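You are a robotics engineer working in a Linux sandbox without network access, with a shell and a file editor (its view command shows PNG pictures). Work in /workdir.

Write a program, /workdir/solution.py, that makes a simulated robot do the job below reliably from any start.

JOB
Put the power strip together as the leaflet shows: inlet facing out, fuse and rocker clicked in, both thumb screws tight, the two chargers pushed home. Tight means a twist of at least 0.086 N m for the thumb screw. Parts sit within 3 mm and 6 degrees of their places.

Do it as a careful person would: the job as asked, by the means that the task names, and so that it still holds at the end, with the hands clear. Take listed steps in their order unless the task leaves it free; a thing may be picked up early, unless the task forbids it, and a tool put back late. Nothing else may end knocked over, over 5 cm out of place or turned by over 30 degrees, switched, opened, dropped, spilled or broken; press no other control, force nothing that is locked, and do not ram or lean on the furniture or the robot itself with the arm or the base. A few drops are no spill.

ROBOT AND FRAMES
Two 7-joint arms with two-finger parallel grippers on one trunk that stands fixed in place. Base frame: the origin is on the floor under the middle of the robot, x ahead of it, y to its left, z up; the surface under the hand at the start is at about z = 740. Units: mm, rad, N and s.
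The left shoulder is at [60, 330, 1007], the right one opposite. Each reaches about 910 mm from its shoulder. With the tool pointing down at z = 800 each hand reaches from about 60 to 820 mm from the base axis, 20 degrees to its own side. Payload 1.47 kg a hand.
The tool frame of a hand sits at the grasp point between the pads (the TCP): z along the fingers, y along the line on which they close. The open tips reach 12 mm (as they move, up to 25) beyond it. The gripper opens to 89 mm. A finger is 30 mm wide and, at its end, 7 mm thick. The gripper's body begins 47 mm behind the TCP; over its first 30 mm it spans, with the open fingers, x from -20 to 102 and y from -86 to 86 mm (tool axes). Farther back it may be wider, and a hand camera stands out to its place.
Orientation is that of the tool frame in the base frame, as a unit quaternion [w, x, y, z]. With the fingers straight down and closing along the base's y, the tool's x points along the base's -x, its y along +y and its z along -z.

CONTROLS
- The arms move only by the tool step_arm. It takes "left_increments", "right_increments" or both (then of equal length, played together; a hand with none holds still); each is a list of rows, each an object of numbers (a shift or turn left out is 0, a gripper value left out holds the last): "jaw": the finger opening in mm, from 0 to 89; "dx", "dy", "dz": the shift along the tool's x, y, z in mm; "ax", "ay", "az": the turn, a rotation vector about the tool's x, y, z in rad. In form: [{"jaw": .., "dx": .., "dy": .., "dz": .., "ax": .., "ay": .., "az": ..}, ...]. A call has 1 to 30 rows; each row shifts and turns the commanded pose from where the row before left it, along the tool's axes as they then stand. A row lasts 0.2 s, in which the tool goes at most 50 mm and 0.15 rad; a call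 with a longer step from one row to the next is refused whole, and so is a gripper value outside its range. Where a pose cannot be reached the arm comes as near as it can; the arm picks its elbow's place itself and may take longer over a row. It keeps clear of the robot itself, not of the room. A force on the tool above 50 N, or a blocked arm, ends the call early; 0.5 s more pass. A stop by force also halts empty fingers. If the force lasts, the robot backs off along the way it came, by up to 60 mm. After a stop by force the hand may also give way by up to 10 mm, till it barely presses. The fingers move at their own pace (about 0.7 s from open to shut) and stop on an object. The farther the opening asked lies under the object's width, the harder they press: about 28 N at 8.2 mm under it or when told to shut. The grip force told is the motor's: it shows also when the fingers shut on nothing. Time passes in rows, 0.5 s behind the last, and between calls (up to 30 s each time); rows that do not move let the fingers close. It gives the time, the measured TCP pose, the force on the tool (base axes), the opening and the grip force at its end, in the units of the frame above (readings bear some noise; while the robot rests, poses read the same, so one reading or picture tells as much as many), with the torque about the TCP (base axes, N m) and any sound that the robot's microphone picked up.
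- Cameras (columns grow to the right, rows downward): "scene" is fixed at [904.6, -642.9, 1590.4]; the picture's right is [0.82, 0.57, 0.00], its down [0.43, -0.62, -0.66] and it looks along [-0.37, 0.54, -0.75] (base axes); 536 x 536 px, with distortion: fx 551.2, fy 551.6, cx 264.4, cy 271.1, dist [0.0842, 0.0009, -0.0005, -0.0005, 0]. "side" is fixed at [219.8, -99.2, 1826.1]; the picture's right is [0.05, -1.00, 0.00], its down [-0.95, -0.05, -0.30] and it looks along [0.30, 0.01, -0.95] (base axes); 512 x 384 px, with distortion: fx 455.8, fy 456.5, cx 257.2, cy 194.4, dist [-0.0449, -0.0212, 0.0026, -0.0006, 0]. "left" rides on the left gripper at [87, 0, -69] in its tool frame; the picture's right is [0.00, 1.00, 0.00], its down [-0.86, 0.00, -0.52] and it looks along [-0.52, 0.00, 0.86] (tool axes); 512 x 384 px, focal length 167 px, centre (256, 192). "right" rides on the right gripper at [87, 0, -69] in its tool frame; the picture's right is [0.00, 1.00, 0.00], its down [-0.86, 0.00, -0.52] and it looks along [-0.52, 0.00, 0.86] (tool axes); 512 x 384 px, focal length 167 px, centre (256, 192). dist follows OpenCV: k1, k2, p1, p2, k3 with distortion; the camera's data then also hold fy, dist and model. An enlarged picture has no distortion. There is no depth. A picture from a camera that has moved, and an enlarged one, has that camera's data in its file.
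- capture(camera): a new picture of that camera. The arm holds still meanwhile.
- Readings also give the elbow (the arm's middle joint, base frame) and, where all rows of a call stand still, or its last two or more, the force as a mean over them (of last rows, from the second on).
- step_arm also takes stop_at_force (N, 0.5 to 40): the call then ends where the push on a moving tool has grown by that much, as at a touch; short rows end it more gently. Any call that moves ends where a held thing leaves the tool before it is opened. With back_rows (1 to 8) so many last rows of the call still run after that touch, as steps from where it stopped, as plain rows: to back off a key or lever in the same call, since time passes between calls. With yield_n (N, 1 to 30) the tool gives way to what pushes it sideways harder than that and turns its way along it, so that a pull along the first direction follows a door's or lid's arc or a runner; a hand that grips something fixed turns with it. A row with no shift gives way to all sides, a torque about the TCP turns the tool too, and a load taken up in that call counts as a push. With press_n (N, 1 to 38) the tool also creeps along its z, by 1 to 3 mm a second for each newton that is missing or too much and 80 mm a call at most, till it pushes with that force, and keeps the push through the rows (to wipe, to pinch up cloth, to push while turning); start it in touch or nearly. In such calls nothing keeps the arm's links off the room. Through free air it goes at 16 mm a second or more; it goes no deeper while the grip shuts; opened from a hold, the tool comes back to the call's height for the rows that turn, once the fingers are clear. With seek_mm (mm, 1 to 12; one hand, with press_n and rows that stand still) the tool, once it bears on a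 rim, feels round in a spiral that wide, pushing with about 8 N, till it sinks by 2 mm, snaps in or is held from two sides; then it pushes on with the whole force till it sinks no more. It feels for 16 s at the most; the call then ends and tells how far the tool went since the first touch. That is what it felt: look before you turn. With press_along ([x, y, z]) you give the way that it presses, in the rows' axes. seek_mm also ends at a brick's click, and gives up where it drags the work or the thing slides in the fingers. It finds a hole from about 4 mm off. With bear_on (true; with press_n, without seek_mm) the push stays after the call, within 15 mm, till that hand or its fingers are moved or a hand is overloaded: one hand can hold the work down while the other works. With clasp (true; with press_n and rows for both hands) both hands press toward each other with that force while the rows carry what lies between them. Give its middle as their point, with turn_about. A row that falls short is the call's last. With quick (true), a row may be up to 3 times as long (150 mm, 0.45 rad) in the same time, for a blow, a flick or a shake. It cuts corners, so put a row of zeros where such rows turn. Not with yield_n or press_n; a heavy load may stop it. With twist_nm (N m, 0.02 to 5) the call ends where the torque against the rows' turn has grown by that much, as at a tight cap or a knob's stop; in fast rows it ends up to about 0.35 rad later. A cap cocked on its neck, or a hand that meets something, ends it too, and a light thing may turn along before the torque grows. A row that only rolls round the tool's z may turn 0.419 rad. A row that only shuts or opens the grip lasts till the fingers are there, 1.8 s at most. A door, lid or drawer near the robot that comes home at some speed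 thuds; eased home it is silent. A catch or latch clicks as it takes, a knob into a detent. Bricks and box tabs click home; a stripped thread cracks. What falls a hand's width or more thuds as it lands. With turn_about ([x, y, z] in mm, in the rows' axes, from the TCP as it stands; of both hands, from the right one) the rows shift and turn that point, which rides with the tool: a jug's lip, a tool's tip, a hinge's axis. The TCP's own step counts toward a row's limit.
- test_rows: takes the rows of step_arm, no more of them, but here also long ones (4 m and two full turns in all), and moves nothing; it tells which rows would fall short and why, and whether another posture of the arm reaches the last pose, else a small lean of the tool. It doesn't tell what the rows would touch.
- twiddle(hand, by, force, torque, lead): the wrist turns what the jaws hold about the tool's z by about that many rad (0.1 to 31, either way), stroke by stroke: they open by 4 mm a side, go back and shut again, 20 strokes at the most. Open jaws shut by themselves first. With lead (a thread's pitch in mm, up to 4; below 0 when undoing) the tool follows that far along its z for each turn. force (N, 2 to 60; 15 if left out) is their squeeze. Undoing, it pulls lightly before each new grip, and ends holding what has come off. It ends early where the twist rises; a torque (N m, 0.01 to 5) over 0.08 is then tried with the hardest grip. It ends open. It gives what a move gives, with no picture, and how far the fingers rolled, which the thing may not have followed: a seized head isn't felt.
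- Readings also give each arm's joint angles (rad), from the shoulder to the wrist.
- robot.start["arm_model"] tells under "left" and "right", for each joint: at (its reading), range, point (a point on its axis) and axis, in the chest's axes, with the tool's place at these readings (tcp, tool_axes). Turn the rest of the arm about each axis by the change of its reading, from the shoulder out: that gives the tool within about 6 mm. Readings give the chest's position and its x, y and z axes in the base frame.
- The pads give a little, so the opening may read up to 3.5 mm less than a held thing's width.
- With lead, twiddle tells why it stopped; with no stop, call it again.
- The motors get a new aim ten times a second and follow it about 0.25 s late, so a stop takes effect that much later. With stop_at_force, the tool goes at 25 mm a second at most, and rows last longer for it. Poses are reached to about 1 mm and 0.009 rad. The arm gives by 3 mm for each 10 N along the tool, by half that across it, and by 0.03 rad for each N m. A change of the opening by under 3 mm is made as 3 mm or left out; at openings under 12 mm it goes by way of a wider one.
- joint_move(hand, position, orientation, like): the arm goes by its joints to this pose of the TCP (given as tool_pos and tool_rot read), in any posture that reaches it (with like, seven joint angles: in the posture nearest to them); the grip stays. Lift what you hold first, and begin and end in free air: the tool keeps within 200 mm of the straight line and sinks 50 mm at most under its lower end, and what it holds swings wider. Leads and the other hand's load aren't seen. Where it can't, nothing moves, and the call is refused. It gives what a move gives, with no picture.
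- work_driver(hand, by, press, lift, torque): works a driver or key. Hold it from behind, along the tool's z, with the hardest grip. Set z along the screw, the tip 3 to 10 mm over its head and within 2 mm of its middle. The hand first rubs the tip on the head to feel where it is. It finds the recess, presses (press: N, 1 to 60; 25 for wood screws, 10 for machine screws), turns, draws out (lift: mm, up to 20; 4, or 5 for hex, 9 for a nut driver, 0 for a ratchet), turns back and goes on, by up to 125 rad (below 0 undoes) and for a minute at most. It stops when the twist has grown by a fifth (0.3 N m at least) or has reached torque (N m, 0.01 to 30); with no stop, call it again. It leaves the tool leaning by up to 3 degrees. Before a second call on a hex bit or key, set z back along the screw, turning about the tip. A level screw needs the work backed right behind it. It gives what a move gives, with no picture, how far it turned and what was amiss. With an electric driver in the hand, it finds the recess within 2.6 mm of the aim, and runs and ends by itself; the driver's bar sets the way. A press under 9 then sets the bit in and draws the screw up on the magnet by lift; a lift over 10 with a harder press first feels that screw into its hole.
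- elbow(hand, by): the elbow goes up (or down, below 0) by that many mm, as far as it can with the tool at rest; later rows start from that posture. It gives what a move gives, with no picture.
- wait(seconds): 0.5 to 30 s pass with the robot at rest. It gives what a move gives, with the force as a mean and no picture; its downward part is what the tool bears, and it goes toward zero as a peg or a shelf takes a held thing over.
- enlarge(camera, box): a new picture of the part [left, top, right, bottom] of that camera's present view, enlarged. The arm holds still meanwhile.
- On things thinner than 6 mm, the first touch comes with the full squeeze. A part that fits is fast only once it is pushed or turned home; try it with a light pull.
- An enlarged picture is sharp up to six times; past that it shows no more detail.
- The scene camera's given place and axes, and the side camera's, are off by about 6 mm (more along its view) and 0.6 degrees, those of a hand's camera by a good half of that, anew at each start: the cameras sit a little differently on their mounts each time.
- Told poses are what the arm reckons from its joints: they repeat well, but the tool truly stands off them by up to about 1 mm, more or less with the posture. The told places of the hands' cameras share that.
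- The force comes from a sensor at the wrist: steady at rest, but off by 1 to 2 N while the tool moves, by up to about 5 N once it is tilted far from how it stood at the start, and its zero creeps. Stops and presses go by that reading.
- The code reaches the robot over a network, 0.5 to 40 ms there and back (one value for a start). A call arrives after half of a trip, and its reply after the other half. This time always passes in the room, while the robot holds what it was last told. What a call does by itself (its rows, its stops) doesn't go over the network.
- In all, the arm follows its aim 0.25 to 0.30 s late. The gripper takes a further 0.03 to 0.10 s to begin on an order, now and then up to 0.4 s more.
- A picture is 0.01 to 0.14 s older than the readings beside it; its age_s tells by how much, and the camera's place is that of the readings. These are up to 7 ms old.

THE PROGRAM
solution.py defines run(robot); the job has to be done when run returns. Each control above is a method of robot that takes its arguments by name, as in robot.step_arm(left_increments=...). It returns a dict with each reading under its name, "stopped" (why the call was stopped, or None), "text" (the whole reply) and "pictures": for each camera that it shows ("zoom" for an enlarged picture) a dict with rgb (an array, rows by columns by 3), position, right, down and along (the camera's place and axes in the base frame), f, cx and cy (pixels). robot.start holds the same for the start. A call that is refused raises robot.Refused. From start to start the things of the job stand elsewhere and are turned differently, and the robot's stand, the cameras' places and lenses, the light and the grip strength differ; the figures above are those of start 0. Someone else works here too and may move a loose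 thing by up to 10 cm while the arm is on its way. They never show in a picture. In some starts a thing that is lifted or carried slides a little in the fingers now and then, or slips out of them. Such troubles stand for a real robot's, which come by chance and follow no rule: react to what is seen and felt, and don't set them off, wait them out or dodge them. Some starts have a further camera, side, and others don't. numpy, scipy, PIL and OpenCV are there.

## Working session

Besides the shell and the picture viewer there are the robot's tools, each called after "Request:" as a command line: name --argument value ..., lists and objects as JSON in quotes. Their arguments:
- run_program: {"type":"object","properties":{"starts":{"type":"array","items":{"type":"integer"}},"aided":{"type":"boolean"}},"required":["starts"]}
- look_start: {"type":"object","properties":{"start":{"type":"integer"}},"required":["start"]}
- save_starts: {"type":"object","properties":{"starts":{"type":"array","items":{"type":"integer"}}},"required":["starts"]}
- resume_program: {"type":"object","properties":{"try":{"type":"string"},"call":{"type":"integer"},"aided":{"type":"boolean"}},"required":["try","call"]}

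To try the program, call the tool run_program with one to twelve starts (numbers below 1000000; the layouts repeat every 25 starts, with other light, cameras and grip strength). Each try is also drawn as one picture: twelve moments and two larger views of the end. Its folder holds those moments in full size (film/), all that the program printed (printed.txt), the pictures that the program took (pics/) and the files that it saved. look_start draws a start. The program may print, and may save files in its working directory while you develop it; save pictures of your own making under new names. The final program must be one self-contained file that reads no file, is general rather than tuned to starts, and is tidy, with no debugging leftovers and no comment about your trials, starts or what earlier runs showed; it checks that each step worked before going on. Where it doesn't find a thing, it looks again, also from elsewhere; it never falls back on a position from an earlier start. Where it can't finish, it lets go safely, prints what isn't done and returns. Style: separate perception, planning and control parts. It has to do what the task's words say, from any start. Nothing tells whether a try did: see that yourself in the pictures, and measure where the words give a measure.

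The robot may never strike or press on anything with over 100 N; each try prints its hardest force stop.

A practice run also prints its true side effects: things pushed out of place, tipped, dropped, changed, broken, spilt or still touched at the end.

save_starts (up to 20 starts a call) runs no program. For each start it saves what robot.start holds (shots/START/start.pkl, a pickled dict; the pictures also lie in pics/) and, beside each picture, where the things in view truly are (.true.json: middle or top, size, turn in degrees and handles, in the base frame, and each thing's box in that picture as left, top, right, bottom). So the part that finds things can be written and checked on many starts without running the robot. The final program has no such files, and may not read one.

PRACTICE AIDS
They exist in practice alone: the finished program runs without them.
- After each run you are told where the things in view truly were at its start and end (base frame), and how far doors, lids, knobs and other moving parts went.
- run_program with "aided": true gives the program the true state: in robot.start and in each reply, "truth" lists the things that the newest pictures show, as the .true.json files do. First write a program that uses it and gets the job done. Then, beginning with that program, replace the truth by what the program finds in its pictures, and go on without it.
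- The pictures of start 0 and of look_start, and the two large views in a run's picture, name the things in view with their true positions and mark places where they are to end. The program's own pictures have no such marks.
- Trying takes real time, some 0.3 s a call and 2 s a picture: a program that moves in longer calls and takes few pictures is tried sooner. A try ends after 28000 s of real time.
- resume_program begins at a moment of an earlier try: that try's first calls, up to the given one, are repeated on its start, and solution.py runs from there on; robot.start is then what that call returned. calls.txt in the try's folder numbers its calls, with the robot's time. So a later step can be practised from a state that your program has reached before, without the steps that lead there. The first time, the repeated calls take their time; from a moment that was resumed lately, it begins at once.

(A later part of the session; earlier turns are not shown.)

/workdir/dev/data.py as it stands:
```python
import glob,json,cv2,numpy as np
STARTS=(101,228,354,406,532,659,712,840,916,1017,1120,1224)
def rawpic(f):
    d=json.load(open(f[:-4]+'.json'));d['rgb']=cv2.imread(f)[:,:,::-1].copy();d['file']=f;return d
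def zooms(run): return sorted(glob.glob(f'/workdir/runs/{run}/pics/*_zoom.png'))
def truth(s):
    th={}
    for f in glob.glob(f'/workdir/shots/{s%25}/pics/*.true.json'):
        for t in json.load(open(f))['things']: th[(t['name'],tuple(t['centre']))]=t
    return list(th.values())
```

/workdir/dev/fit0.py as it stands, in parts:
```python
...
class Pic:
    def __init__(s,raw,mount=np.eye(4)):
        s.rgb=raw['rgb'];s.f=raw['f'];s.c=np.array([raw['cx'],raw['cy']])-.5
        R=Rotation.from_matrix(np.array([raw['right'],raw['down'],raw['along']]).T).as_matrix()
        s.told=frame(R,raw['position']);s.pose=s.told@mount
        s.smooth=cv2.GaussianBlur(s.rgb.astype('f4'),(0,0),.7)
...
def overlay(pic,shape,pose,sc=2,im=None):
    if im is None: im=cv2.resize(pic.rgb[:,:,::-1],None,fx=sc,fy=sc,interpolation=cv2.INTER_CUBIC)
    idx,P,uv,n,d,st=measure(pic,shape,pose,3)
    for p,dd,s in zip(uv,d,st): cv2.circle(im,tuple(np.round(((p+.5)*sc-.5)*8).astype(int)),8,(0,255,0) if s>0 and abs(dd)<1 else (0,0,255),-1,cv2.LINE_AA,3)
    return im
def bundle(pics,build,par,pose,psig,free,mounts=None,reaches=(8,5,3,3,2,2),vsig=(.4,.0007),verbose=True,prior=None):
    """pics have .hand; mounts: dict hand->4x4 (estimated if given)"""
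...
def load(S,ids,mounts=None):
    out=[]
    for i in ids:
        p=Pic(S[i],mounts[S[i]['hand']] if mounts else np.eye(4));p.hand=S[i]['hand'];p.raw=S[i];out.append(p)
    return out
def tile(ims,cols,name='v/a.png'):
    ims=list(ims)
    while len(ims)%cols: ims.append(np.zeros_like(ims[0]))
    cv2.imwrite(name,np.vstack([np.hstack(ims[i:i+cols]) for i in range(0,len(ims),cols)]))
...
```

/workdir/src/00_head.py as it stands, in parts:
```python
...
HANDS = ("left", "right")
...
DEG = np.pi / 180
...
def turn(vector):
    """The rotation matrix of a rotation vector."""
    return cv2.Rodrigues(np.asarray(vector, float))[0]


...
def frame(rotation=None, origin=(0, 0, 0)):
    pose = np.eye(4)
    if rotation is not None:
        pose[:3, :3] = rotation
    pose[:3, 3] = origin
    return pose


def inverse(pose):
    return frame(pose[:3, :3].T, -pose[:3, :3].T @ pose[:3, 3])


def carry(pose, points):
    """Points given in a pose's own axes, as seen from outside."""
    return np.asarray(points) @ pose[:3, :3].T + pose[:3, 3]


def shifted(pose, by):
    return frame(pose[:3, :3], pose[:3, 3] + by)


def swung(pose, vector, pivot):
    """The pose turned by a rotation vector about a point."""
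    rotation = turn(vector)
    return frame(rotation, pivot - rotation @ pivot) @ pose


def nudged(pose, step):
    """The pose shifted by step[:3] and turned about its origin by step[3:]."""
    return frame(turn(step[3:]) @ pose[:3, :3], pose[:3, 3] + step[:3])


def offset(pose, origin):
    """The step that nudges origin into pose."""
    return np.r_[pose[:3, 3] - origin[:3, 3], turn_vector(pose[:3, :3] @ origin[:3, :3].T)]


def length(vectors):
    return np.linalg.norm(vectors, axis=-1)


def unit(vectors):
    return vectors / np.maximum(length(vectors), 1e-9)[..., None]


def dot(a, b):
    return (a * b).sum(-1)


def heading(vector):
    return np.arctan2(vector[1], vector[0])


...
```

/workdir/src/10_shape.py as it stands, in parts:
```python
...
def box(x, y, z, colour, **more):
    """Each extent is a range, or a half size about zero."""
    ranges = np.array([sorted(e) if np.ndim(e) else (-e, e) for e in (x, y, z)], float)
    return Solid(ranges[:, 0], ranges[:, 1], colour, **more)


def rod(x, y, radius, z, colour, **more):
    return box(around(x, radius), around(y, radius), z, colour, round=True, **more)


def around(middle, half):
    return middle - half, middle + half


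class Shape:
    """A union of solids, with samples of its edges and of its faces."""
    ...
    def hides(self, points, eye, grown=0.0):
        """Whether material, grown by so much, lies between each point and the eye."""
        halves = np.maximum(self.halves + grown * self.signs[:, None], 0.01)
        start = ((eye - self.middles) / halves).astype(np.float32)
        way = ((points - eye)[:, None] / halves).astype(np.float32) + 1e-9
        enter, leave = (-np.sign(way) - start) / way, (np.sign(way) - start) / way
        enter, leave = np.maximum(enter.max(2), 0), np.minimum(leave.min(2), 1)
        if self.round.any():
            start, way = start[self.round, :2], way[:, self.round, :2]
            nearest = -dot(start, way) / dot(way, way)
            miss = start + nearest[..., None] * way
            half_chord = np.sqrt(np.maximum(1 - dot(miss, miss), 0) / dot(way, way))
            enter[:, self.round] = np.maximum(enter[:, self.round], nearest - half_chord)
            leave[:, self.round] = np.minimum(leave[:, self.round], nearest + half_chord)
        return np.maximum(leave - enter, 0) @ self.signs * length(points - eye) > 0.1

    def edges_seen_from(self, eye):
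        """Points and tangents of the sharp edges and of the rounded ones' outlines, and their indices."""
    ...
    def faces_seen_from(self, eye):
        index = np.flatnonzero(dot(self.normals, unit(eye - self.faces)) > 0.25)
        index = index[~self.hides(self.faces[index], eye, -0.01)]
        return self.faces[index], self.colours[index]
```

View /workdir/v/b.png

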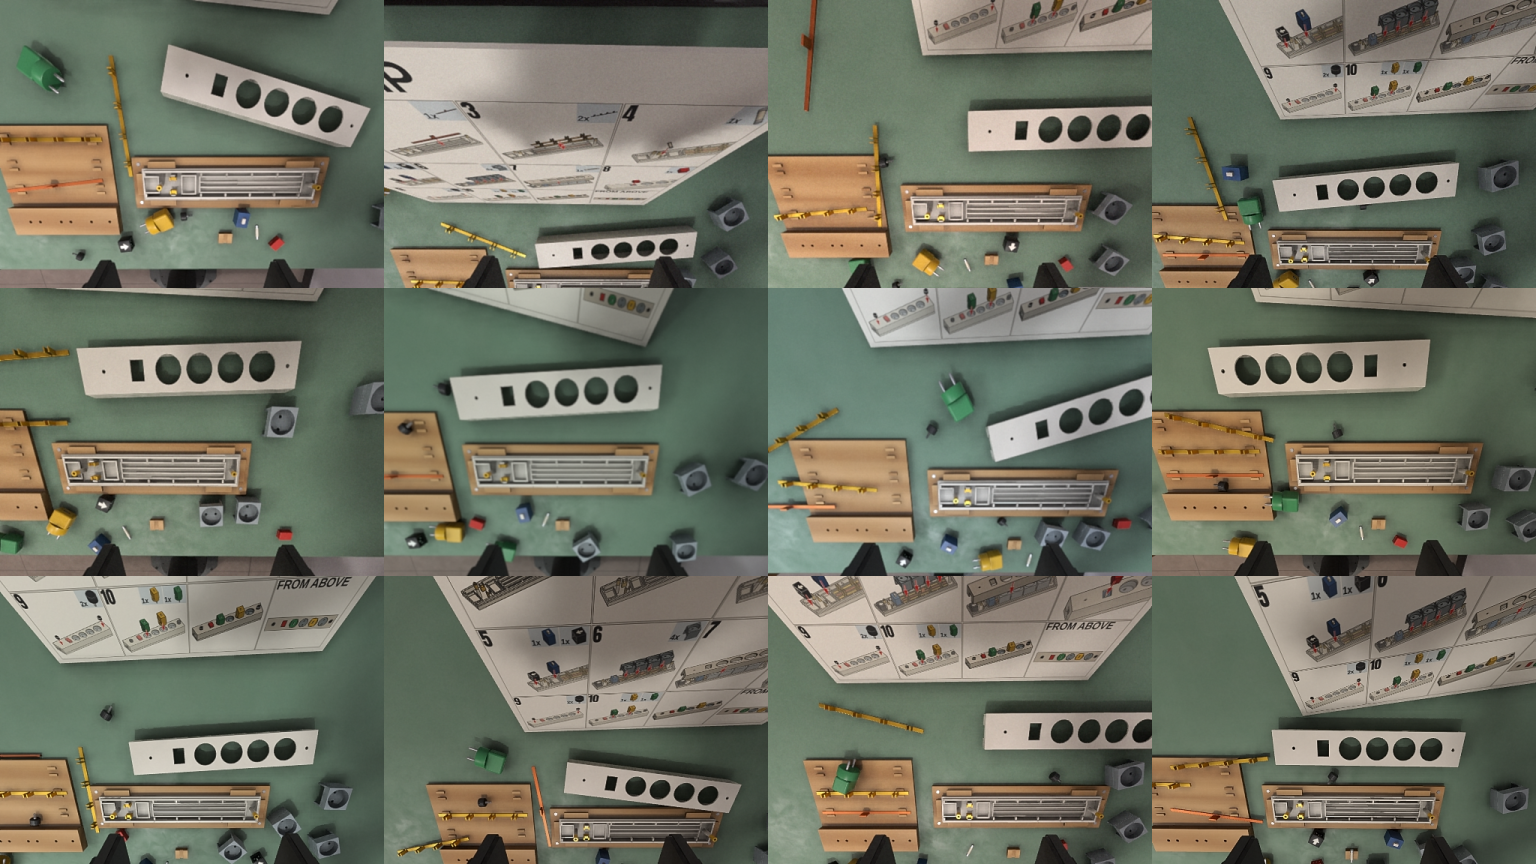

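```bash
cd /workdir
cat > src/30_vision.py <<'E'
# ======================================================================================================================
# Perception
# ======================================================================================================================

EDGE_DIRECTIONS = 8


@dataclass
class Estimate:
    """A pose, the covariance of a nudge of it, and how well the picture bears it out (0 to 1)."""
    pose: np.ndarray
    covariance: np.ndarray
    edges: float = 0.0
    colour: float = 0.0
    seen: float = 0.0

    @property
    def score(self):
        return self.edges * (0.25 + 0.75 * self.colour)


def covariance_of(shift, degrees):
    return np.diag(np.r_[shift * np.ones(3), np.multiply(degrees, DEG) * np.ones(3)] ** 2)


class Picture:
    """A hand camera's picture, its geometry, and the edges and colours in it."""

    def __init__(self, raw, mount_error, balance):
        self.rgb, self.balance = np.ascontiguousarray(raw["rgb"]), balance
        self.size = np.array(self.rgb.shape[1::-1])
        self.focal, self.centre = raw["f"], np.array([raw["cx"], raw["cy"]]) - 0.5
        axes = Rotation.from_matrix(np.array([raw["right"], raw["down"], raw["along"]]).T).as_matrix()
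        self.told_pose = frame(axes, raw["position"])
        self.pose = self.told_pose @ mount_error
        self.smooth = cv2.GaussianBlur(self.rgb.astype(np.float32), (0, 0), 0.8)
        self.obstacles = []
        self._masks, self._tints, self._edge_distances = {}, None, None

    @property
    def eye(self):
        return self.pose[:3, 3]

    def project(self, points):
        local = carry(inverse(self.pose), points)
        return self.centre + self.focal * local[..., :2] / np.maximum(local[..., 2:], 1)

    def on_level(self, pixels, height):
        """Where the pixels' rays reach a height."""
        slopes = (np.asarray(pixels) - self.centre) / self.focal
        rays = slopes @ self.pose[:3, :2].T + self.pose[:3, 2]
        return self.eye + rays * (height - self.eye[2]) / np.minimum(rays[..., 2:], -0.01)

    def scale_at(self, point):
        """Pixels per mm."""
        return self.focal / max((point - self.eye) @ self.pose[:3, 2], 1)

    def contains(self, pixels, margin=3):
        return ((pixels >= margin) & (pixels < self.size - 1 - margin)).all(-1)

    def shows(self, points):
        """Whether each point is in the picture with none of the known obstacles before it."""
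        shown = self.contains(self.project(points))
        for shape, pose, grown in self.obstacles:
            back = inverse(pose)
            shown[shown] = ~shape.hides(carry(back, points[shown]), carry(back, self.eye), grown)
        return shown

    def flow(self, points, pivot):
        """How the points' pixels move with a nudge about the pivot: points x 2 x 6."""
        moves = np.concatenate([np.broadcast_to(np.eye(3), (len(points), 3, 3)),
                                np.cross(np.eye(3), (points - pivot)[:, None])], 1)
        return (self.project(points[:, None] + 1e-4 * moves) - self.project(points)[:, None]).swapaxes(1, 2) * 1e4

    def outline(self, shape, pose):
        """A shape's visible edge points, their pixels and normals, and the share of its edges that they are."""
        points, tangents, _ = shape.edges_seen_from(carry(inverse(pose), self.eye))
        ahead, points = carry(pose, points + tangents), carry(pose, points)
        pixels = self.project(points)
        along = self.project(ahead) - pixels
        across_sight = length(along) > 0.3 * self.scale_at(pose[:3, 3])
        keep = across_sight & self.shows(points)
        return points[keep], pixels[keep], unit(along[keep])[:, ::-1] * [1, -1], keep.sum() / max(across_sight.sum(), 1)

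    def surface(self, shape, pose):
        points, colours = shape.faces_seen_from(carry(inverse(pose), self.eye))
        points = carry(pose, points)
        keep = self.shows(points)
        return points[keep], colours[keep]

    def edges_across(self, pixels, normals, reach):
        """Places and strengths (0 to 1) of the edges met along each normal, to a fraction of a pixel."""
        steps = np.arange(-reach - 2, reach + 3)
        grid = pixels[:, None] + steps[:, None] * normals[:, None]
        beside = (normals[:, ::-1] * [1, -1])[:, None]
        profile = sum(cv2.remap(self.smooth, (grid + k * beside).astype(np.float32), None, cv2.INTER_LINEAR,
                                borderMode=cv2.BORDER_REPLICATE) for k in (-2, 0, 2)) / 3
        slope = length(profile[:, 2:] - profile[:, :-2]) / 2
        before, at, after = slope[:, :-2], slope[:, 1:-1], slope[:, 2:]
        peak = (at >= before) & (at > after)
        places = steps[2:-2] + peak * 0.5 * (before - after) / np.minimum(before - 2 * at + after, -1e-6)
        return places, peak * at ** 2 / (at ** 2 + 40)

    @property
    def edge_distances(self):
        """For each direction, every pixel's distance to the nearest edge of about that direction."""
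        if self._edge_distances is None:
            levels = cv2.GaussianBlur(np.sqrt(self.smooth + 8) * 40, (0, 0), 0.7)
            dx, dy = cv2.Sobel(levels, cv2.CV_32F, 1, 0), cv2.Sobel(levels, cv2.CV_32F, 0, 1)
            low = 30 + 1.5 * np.median(np.hypot(dx[::4, ::4], dy[::4, ::4]))
            rows, columns = np.nonzero(cv2.Canny(dx.astype(np.int16), dy.astype(np.int16), low, 1.5 * low,
                                                 L2gradient=True))
            doubled = np.angle(((dx[rows, columns] + 1j * dy[rows, columns]) ** 2).sum(1))
            self._edge_distances = np.empty((EDGE_DIRECTIONS, *self.rgb.shape[:2]), np.float32)
            for k in range(EDGE_DIRECTIONS):
                alike = np.cos(doubled - 2 * np.pi * k / EDGE_DIRECTIONS) > 0.68
                blank = np.ones(self.rgb.shape[:2], np.uint8)
                blank[rows[alike], columns[alike]] = 0
                self._edge_distances[k] = np.minimum(cv2.distanceTransform(blank, cv2.DIST_L2, 3), 99)
        return self._edge_distances

    def _indices(self, pixels):
        whole = np.clip(np.rint(pixels), 0, self.size - 1).astype(np.int32)
        return whole[..., 1], whole[..., 0]

    def edge_support(self, pixels, normals, tolerance):
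        """The share of the points (second last axis) that lie on edges of their own direction."""
        directions = np.rint(heading(normals.T) / np.pi * EDGE_DIRECTIONS).astype(int) % EDGE_DIRECTIONS
        distances = self.edge_distances[(directions, *self._indices(pixels))]
        return np.clip(1.5 - distances / tolerance, 0, 1).mean(-1)

    def colour_support(self, pixels, colours):
        """The share of the points (second last axis) that have their colour; small patches count for more."""
        rows, columns = self._indices(pixels)
        names, counts = np.unique(colours, return_counts=True)
        shares = [self.mask(name)[rows[..., colours == name], columns[..., colours == name]].mean(-1) for name in names]
        return np.average(shares, axis=0, weights=np.sqrt(counts))

    @property
    def tints(self):
        """Logs of red over green, of blue over green and of the brightness, with the table as the reference."""
        if self._tints is None:
            logs = np.log(cv2.blur(self.smooth, (3, 3)) * self.balance.astype(np.float32) + 6)
            self._tints = np.dstack([logs[..., 0] - logs[..., 1], logs[..., 2] - logs[..., 1],
                                     logs.max(2) - np.float32(np.log(TABLE_RGB[1] + 6))])
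        return self._tints

    def mask(self, colour):
        if colour not in self._masks:
            self._masks[colour] = COLOURS[colour](*np.moveaxis(self.tints, 2, 0))
        return self._masks[colour]


def some_of(count, most):
    """Indices of a fair sample."""
    return np.random.default_rng(0).permutation(count)[:most]


def search(picture, shape, poses, radius, plane=(X, Y), keep=3):
    """Slides each pose within a plane to where it suits the picture best, and gives the best few."""
    found = []
    for pose in poses:
        edges, pixels, normals, seen = picture.outline(shape, pose)
        faces, colours = picture.surface(shape, pose)
        if len(edges) < 8 or not len(faces):
            continue
        e, f = some_of(len(edges), 130), some_of(len(faces), 70)
        points, count = np.vstack([edges[e], faces[f]]), len(e)
        pixels = picture.project(points).astype(np.float32)
        flows = np.array([picture.project(points + axis) - pixels for axis in plane], np.float32)
        scale, span, best = picture.scale_at(pose[:3, 3]), radius, np.zeros(2)
        while True:
            pitch = max(span / 6, 1.5 / scale)
            steps = pitch * np.arange(-np.ceil(span / pitch), np.ceil(span / pitch) + 1)
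            shifts = best + np.stack(np.meshgrid(steps, steps), -1).reshape(-1, 2)
            moved = pixels + np.tensordot(shifts.astype(np.float32), flows, 1)
            scores = (picture.edge_support(moved[:, :count], normals[e], max(2.5, 0.7 * pitch * scale))
                      * (0.25 + picture.colour_support(moved[:, count:], colours[f])))
            best, span = shifts[scores.argmax()], pitch
            if pitch * scale < 2:
                break
        found.append((scores.max() * seen ** 0.25, shifted(pose, best @ plane)))
    return [pose for _, pose in sorted(found, key=lambda item: -item[0])[:keep]]


def fit(picture, shape, pose, prior, reaches=(6, 3, 2)):
    """Draws the shape's edges onto the picture's, from a pose nearby, weighed against a prior estimate."""
    prior_weight = np.linalg.inv(prior.covariance)
    for reach in reaches:
        points, pixels, normals, seen = picture.outline(shape, pose)
        if len(points) < 8:
            return Estimate(prior.pose, prior.covariance)
        places, strengths = picture.edges_across(pixels, normals, reach)
        slopes = np.einsum("ni,nij->nj", normals, picture.flow(points, pose[:3, 3]))
        pull, step = prior_weight @ offset(prior.pose, pose), np.zeros(6)
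        for blur in np.geomspace(0.5 * reach, 0.3 * reach, 4):
            odds = strengths * np.exp(-0.5 * ((places - (slopes @ step)[:, None]) / blur) ** 2)
            total = odds.sum(1) + 1e-9
            weighted = slopes.T * (total / (total + 0.3) * min(1.5, 120 / len(points)))
            weight = weighted @ slopes + prior_weight
            step = np.linalg.solve(weight, weighted @ (dot(odds, places) / total) + pull)
        pose = nudged(pose, step)
    faces, colours = picture.surface(shape, pose)
    return Estimate(pose, np.linalg.inv(weight), seen=seen,
                    edges=picture.edge_support(pixels + normals * (slopes @ step)[:, None], normals, 1.6),
                    colour=picture.colour_support(picture.project(faces), colours) if len(faces) else 0.0)


E
cat > dev/m_parts.py <<'E'
for f in('src/00_head.py','src/10_shape.py','src/30_vision.py'): exec(open(f).read())
_sf=Shape._sample_faces
exec(open('dev/fit0.py').read())
from types import SimpleNamespace as NS
import collections
TABLE_RGB=np.array([90,115,90.]);COLOURS=collections.defaultdict(lambda:(lambda a,b,l:np.hypot(a+.22,b+.22)>.13))
S=pickle.load(open('d1/shots.pkl','rb'))
def cup(p):
    p=NS(**p);return Shape([box(p.a,p.b,(p.z0,18),'grey'),rod(0,0,p.r,(p.fz,18),'grey',hollow=True)]+[s for k in(1,-1) for s in(rod(0,k*p.hy,p.hr,(p.z0,p.fz),'grey',hollow=True),box(p.la,(k*p.l0,k*p.b),(-18,p.z0),'grey'))],1.5137)
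def switch(p):
    p=NS(**p);return Shape([box(p.a,p.b,(-19,p.z),'blue'),box(p.c,p.d,(p.z,p.t),'white')],1.5137)
def inlet(p):
    p=NS(**p);return Shape([box(p.a,p.b,(-12.5,p.z),'black')],1.5137,[(x,y,p.z+.02) for x,y in((p.x0,0),(p.x1,p.w),(p.x1,p.s),(p.x2,p.s),(p.x2,-p.s),(p.x1,-p.s),(p.x1,-p.w))])
def rocker(p):
    p=NS(**p);return Shape([box(p.a,p.b,(-8,p.z),'red',bevel=p.r)],1.5137)
def screw(p):
    p=NS(**p);return Shape([rod(0,0,p.r,(p.h,12),'black'),rod(0,0,p.s,(p.t,p.h),'steel')],1.0137)
def fuse(p):
    p=NS(**p);return Shape([rod(0,0,p.r,p.c,'white'),rod(0,0,p.s,(p.c,p.t),'steel'),rod(0,0,p.s,(-p.c,-p.t),'steel')],1.0137)
def charger(p):
    p=NS(**p);return Shape([box(p.a,p.b,(p.z1,32),'yellow',bevel=p.bev),rod(0,0,p.r,(p.z0,p.z1),'yellow')]+[rod(0,k*p.py,p.pr,(p.t,p.z0),'steel') for k in(1,-1)],1.5137)
def rail(p):
    p=NS(**p);return Shape([box(p.a,p.b,(-10,p.z),'brass')]+[box((x+k*p.t0,x+k*p.t1),p.c,(p.z,p.top),'brass') for x in(-p.x1,-p.x0,p.x0,p.x1) for k in(1,-1)],2.0137)
def bar(p):
    p=NS(**p);return Shape([box(p.a,p.b,(-9.5,p.z),'copper'),box(around(p.x,p.c),p.d,(p.z,p.top),'copper')],2.0137)
def cover(p):
    p=NS(**p);W='white';return Shape([box(p.a,p.b,16.5,W),box(157,26,(-16.5,p.z),W,hollow=True),box(around(p.wx,p.wa),p.wb,(p.z,16.5),W,hollow=True)]+[rod(x,0,p.sr,(p.z,16.5),W,hollow=True) for x in(p.s1,p.s2)]+[rod(p.h+p.pitch*i,0,p.r,(p.z,16.5),W,hollow=True) for i in range(4)],2.0137)
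LY=turn(90*DEG*Y)
jobs=dict(cup=(cup,dict(a=21,b=22,z0=0,r=18.5,fz=4,hy=9.5,hr=2.7,la=21.01,l0=17),(13,16,19),[453,-236,758],-161,None),
 rocker=(rocker,dict(a=9,b=13,z=8,r=1),(14,17,20),[482,-145,748],-1,None),
 screw=(screw,dict(r=9,h=0,s=2,t=-12),(14,17,20),[431,-156,749],None,LY),
 fuse=(fuse,dict(r=3,c=10,s=3.1,t=16),(15,18,21),[426,-68,743],None,LY),
 cover=(cover,dict(a=160,b=29,z=13.5,wx=-76,wa=10,wb=14,sr=2.5,s1=-126,s2=145,h=-30,pitch=46,r=19),(22,23,24),[697,-137,756.5],-86,None),
 switch=(switch,dict(a=11,b=15,z=13,c=3,d=5,t=19),(31,39,47,54),[437,102,759],-133,None),
 inlet=(inlet,dict(a=12,b=13,z=12.3,x0=-8.5,x1=0,x2=8,w=7.5,s=2.8),(32,40,55),[462,-21,752.5],-15,None),
 charger=(charger,dict(a=13,b=17,z1=2,bev=3,r=18,z0=-14,py=9.5,pr=2.1,t=-31),(30,38,46,53),[467,40,758.3],None,turn(100*DEG*Y)),
 rail=(rail,dict(a=93,b=3.5,z=-6,t0=2.6,t1=4.2,c=3.49,top=10,x0=23,x1=69),(33,34,41,42,48,49),[711,143,750],90,None),
 bar=(bar,dict(a=93,b=3,z=-5.5,x=0,c=6,d=1.25,top=9.5),(35,36,43,44,50,51,57,58),[568,260,757.5],-77,None))
def P2(p):
    q=Picture(p.raw,inverse(p.told)@p.pose,np.ones(3));return q
def locate(p,sh,pose,yaws):
    q=P2(p);c=search(q,sh,[swung(pose,y*DEG*Z,pose[:3,3]) for y in yaws],8)
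    return max((fit(q,sh,T,Estimate(T,covariance_of(np.array([3,3,.1]),[.1,.1,5]))) for T in c),key=lambda e:e.score)
mounts=pickle.load(open('d1/base.pkl','rb'))[2];mounts['left']=np.eye(4)
Shape._sample_faces=_sf
found={}
for name,(b,par,ids,c,yaw,R) in jobs.items():
    sh=b(par);pose=frame(R if yaw is None else turn(yaw*DEG*Z),c);pics=load(S,ids,mounts)
    found[name]=[(p,locate(p,sh,pose,range(0,360,10) if yaw is None else(-1,0,1))) for p in pics]
    print(name,[(round(e.edges,2),(e.pose[:2,3]-c[:2]).round(1).tolist()) for p,e in found[name]])
# mounts from the fitted poses' corners
for h in HANDS:
    names=[n for n in found if found[n][0][0].hand==h];shs={n:jobs[n][0](jobs[n][1]) for n in names}
    obs={n:[(p,e,p.project(carry(e.pose,shs[n].corners*.3+[0,0,shs[n].high[2]*.6*(jobs[n][4] is not None and n not in('rail','bar'))]))) for p,e in found[n] if e.edges>.5] for n in names}
    def res(x):
        r=[x[:3]/2,x[3:6]/.006]
        for i,n in enumerate(names):
            T=nudged(obs[n][0][1].pose,np.r_[x[6+3*i:8+3*i],0,0,0,x[8+3*i]]);r.append((T[:2,3]-jobs[n][3][:2])/.7)
            for p,e,uv in obs[n]:
                p.pose=p.told@nudged(np.eye(4),x[:6]);r.append((p.project(carry(T,shs[n].corners*.3+[0,0,shs[n].high[2]*.6*(jobs[n][4] is not None and n not in('rail','bar'))]))-uv).ravel()/5)
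        return np.concatenate(r)
    o=least_squares(res,np.zeros(6+3*len(names)),loss='soft_l1');print(h,o.x[:3],np.degrees(o.x[3:6]))
    if h=='left':mounts[h]=nudged(np.eye(4),o.x[:6])
    for i,n in enumerate(names): found[n]=nudged(obs[n][0][1].pose,np.r_[o.x[6+3*i:8+3*i],0,0,0,o.x[8+3*i]])
ims=[]
for name,(b,par,ids,c,yaw,R) in jobs.items():
    Shape._sample_faces=_sf
    pics=load(S,ids,mounts);sh=b(par)
    for p in pics:   # take out each view's shift
        e=locate(p,sh,found[name],(0,))
        if length(e.pose[:3,3]-found[name][:3,3])<3: p.pose=shifted(p.pose,found[name][:3,3]-e.pose[:3,3])
    Shape._sample_faces=lambda *a:None
    print('==',name,c,end=' ');par,pose,V=bundle(pics,b,par,found[name],[3,3,.3,.003,.003,.03],list(par),reaches=(10,8,6,4,3,2,2),vsig=(.6,.001))
    sh=b(par);i=min(1,len(ids)-1) if name!='cup' and name!='cover' else 0;ims.append(overlay(pics[i],sh,nudged(pose,V[i]),1))
tile(ims,3);pickle.dump(mounts,open('d1/mounts.pkl','wb'))
E
time python dev/m_parts.py 2>&1 | sed 's/np.float32//g'
```

```text
cup [((0.34), [2.3, 0.6]), ((0.29), [-0.7, 1.1]), ((0.44), [-0.2, -0.6])]
rocker [((0.83), [1.7, -0.8]), ((0.52), [-1.0, 1.5]), ((0.69), [0.5, -2.6])]
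screw [((0.37), [3.6, 0.6]), ((0.35), [2.0, 1.6]), ((0.68), [0.1, -1.5])]
fuse [((0.57), [1.4, 0.6]), ((0.58), [-0.2, 2.5]), ((0.55), [-0.4, -0.8])]
cover [((0.46), [0.0, 0.8]), ((0.44), [2.6, -0.9]), ((0.45), [0.2, 0.8])]
switch [((0.68), [2.5, -1.3]), ((0.74), [1.9, 3.1]), ((0.93), [-3.6, -0.1]), ((0.85), [-1.2, 4.1])]
inlet [((0.66), [2.7, -1.2]), ((0.64), [2.6, 3.0]), ((0.77), [0.1, 3.1])]
charger [((0.66), [2.5, -1.3]), ((0.47), [1.8, 4.1]), ((0.47), [-2.5, 0.6]), ((0.47), [-1.2, 3.9])]
rail [((0.82), [1.9, -0.7]), ((0.61), [2.3, -0.6]), ((0.91), [1.7, 3.5]), ((0.83), [1.8, 3.5]), ((0.93), [-2.3, -0.1]), ((0.93), [-2.2, 0.0])]
bar [((0.9), [2.2, -1.4]), ((0.89), [2.2, -1.7]), ((0.9), [0.8, 4.3]), ((0.9), [1.3, 2.4]), ((0.95), [-2.7, -0.4]), ((0.95), [-2.8, 0.9]), ((0.91), [-1.5, 4.7]), ((0.9), [-1.4, 4.6])]
left [-2.31  2.2   0.77] [0.07 0.02 0.14]
Traceback (most recent call last):
  File "/workdir/dev/m_parts.py", line 53, in <module>
    names=[n for n in found if found[n][0][0].hand==h];shs={n:jobs[n][0](jobs[n][1]) for n in names}
                               ^^^^^^^^^^^^^^^^^^^
AttributeError: 'numpy.float64' object has no attribute 'hand'
real	0m7.115s
user	0m6.866s
sys	0m0.434s
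```

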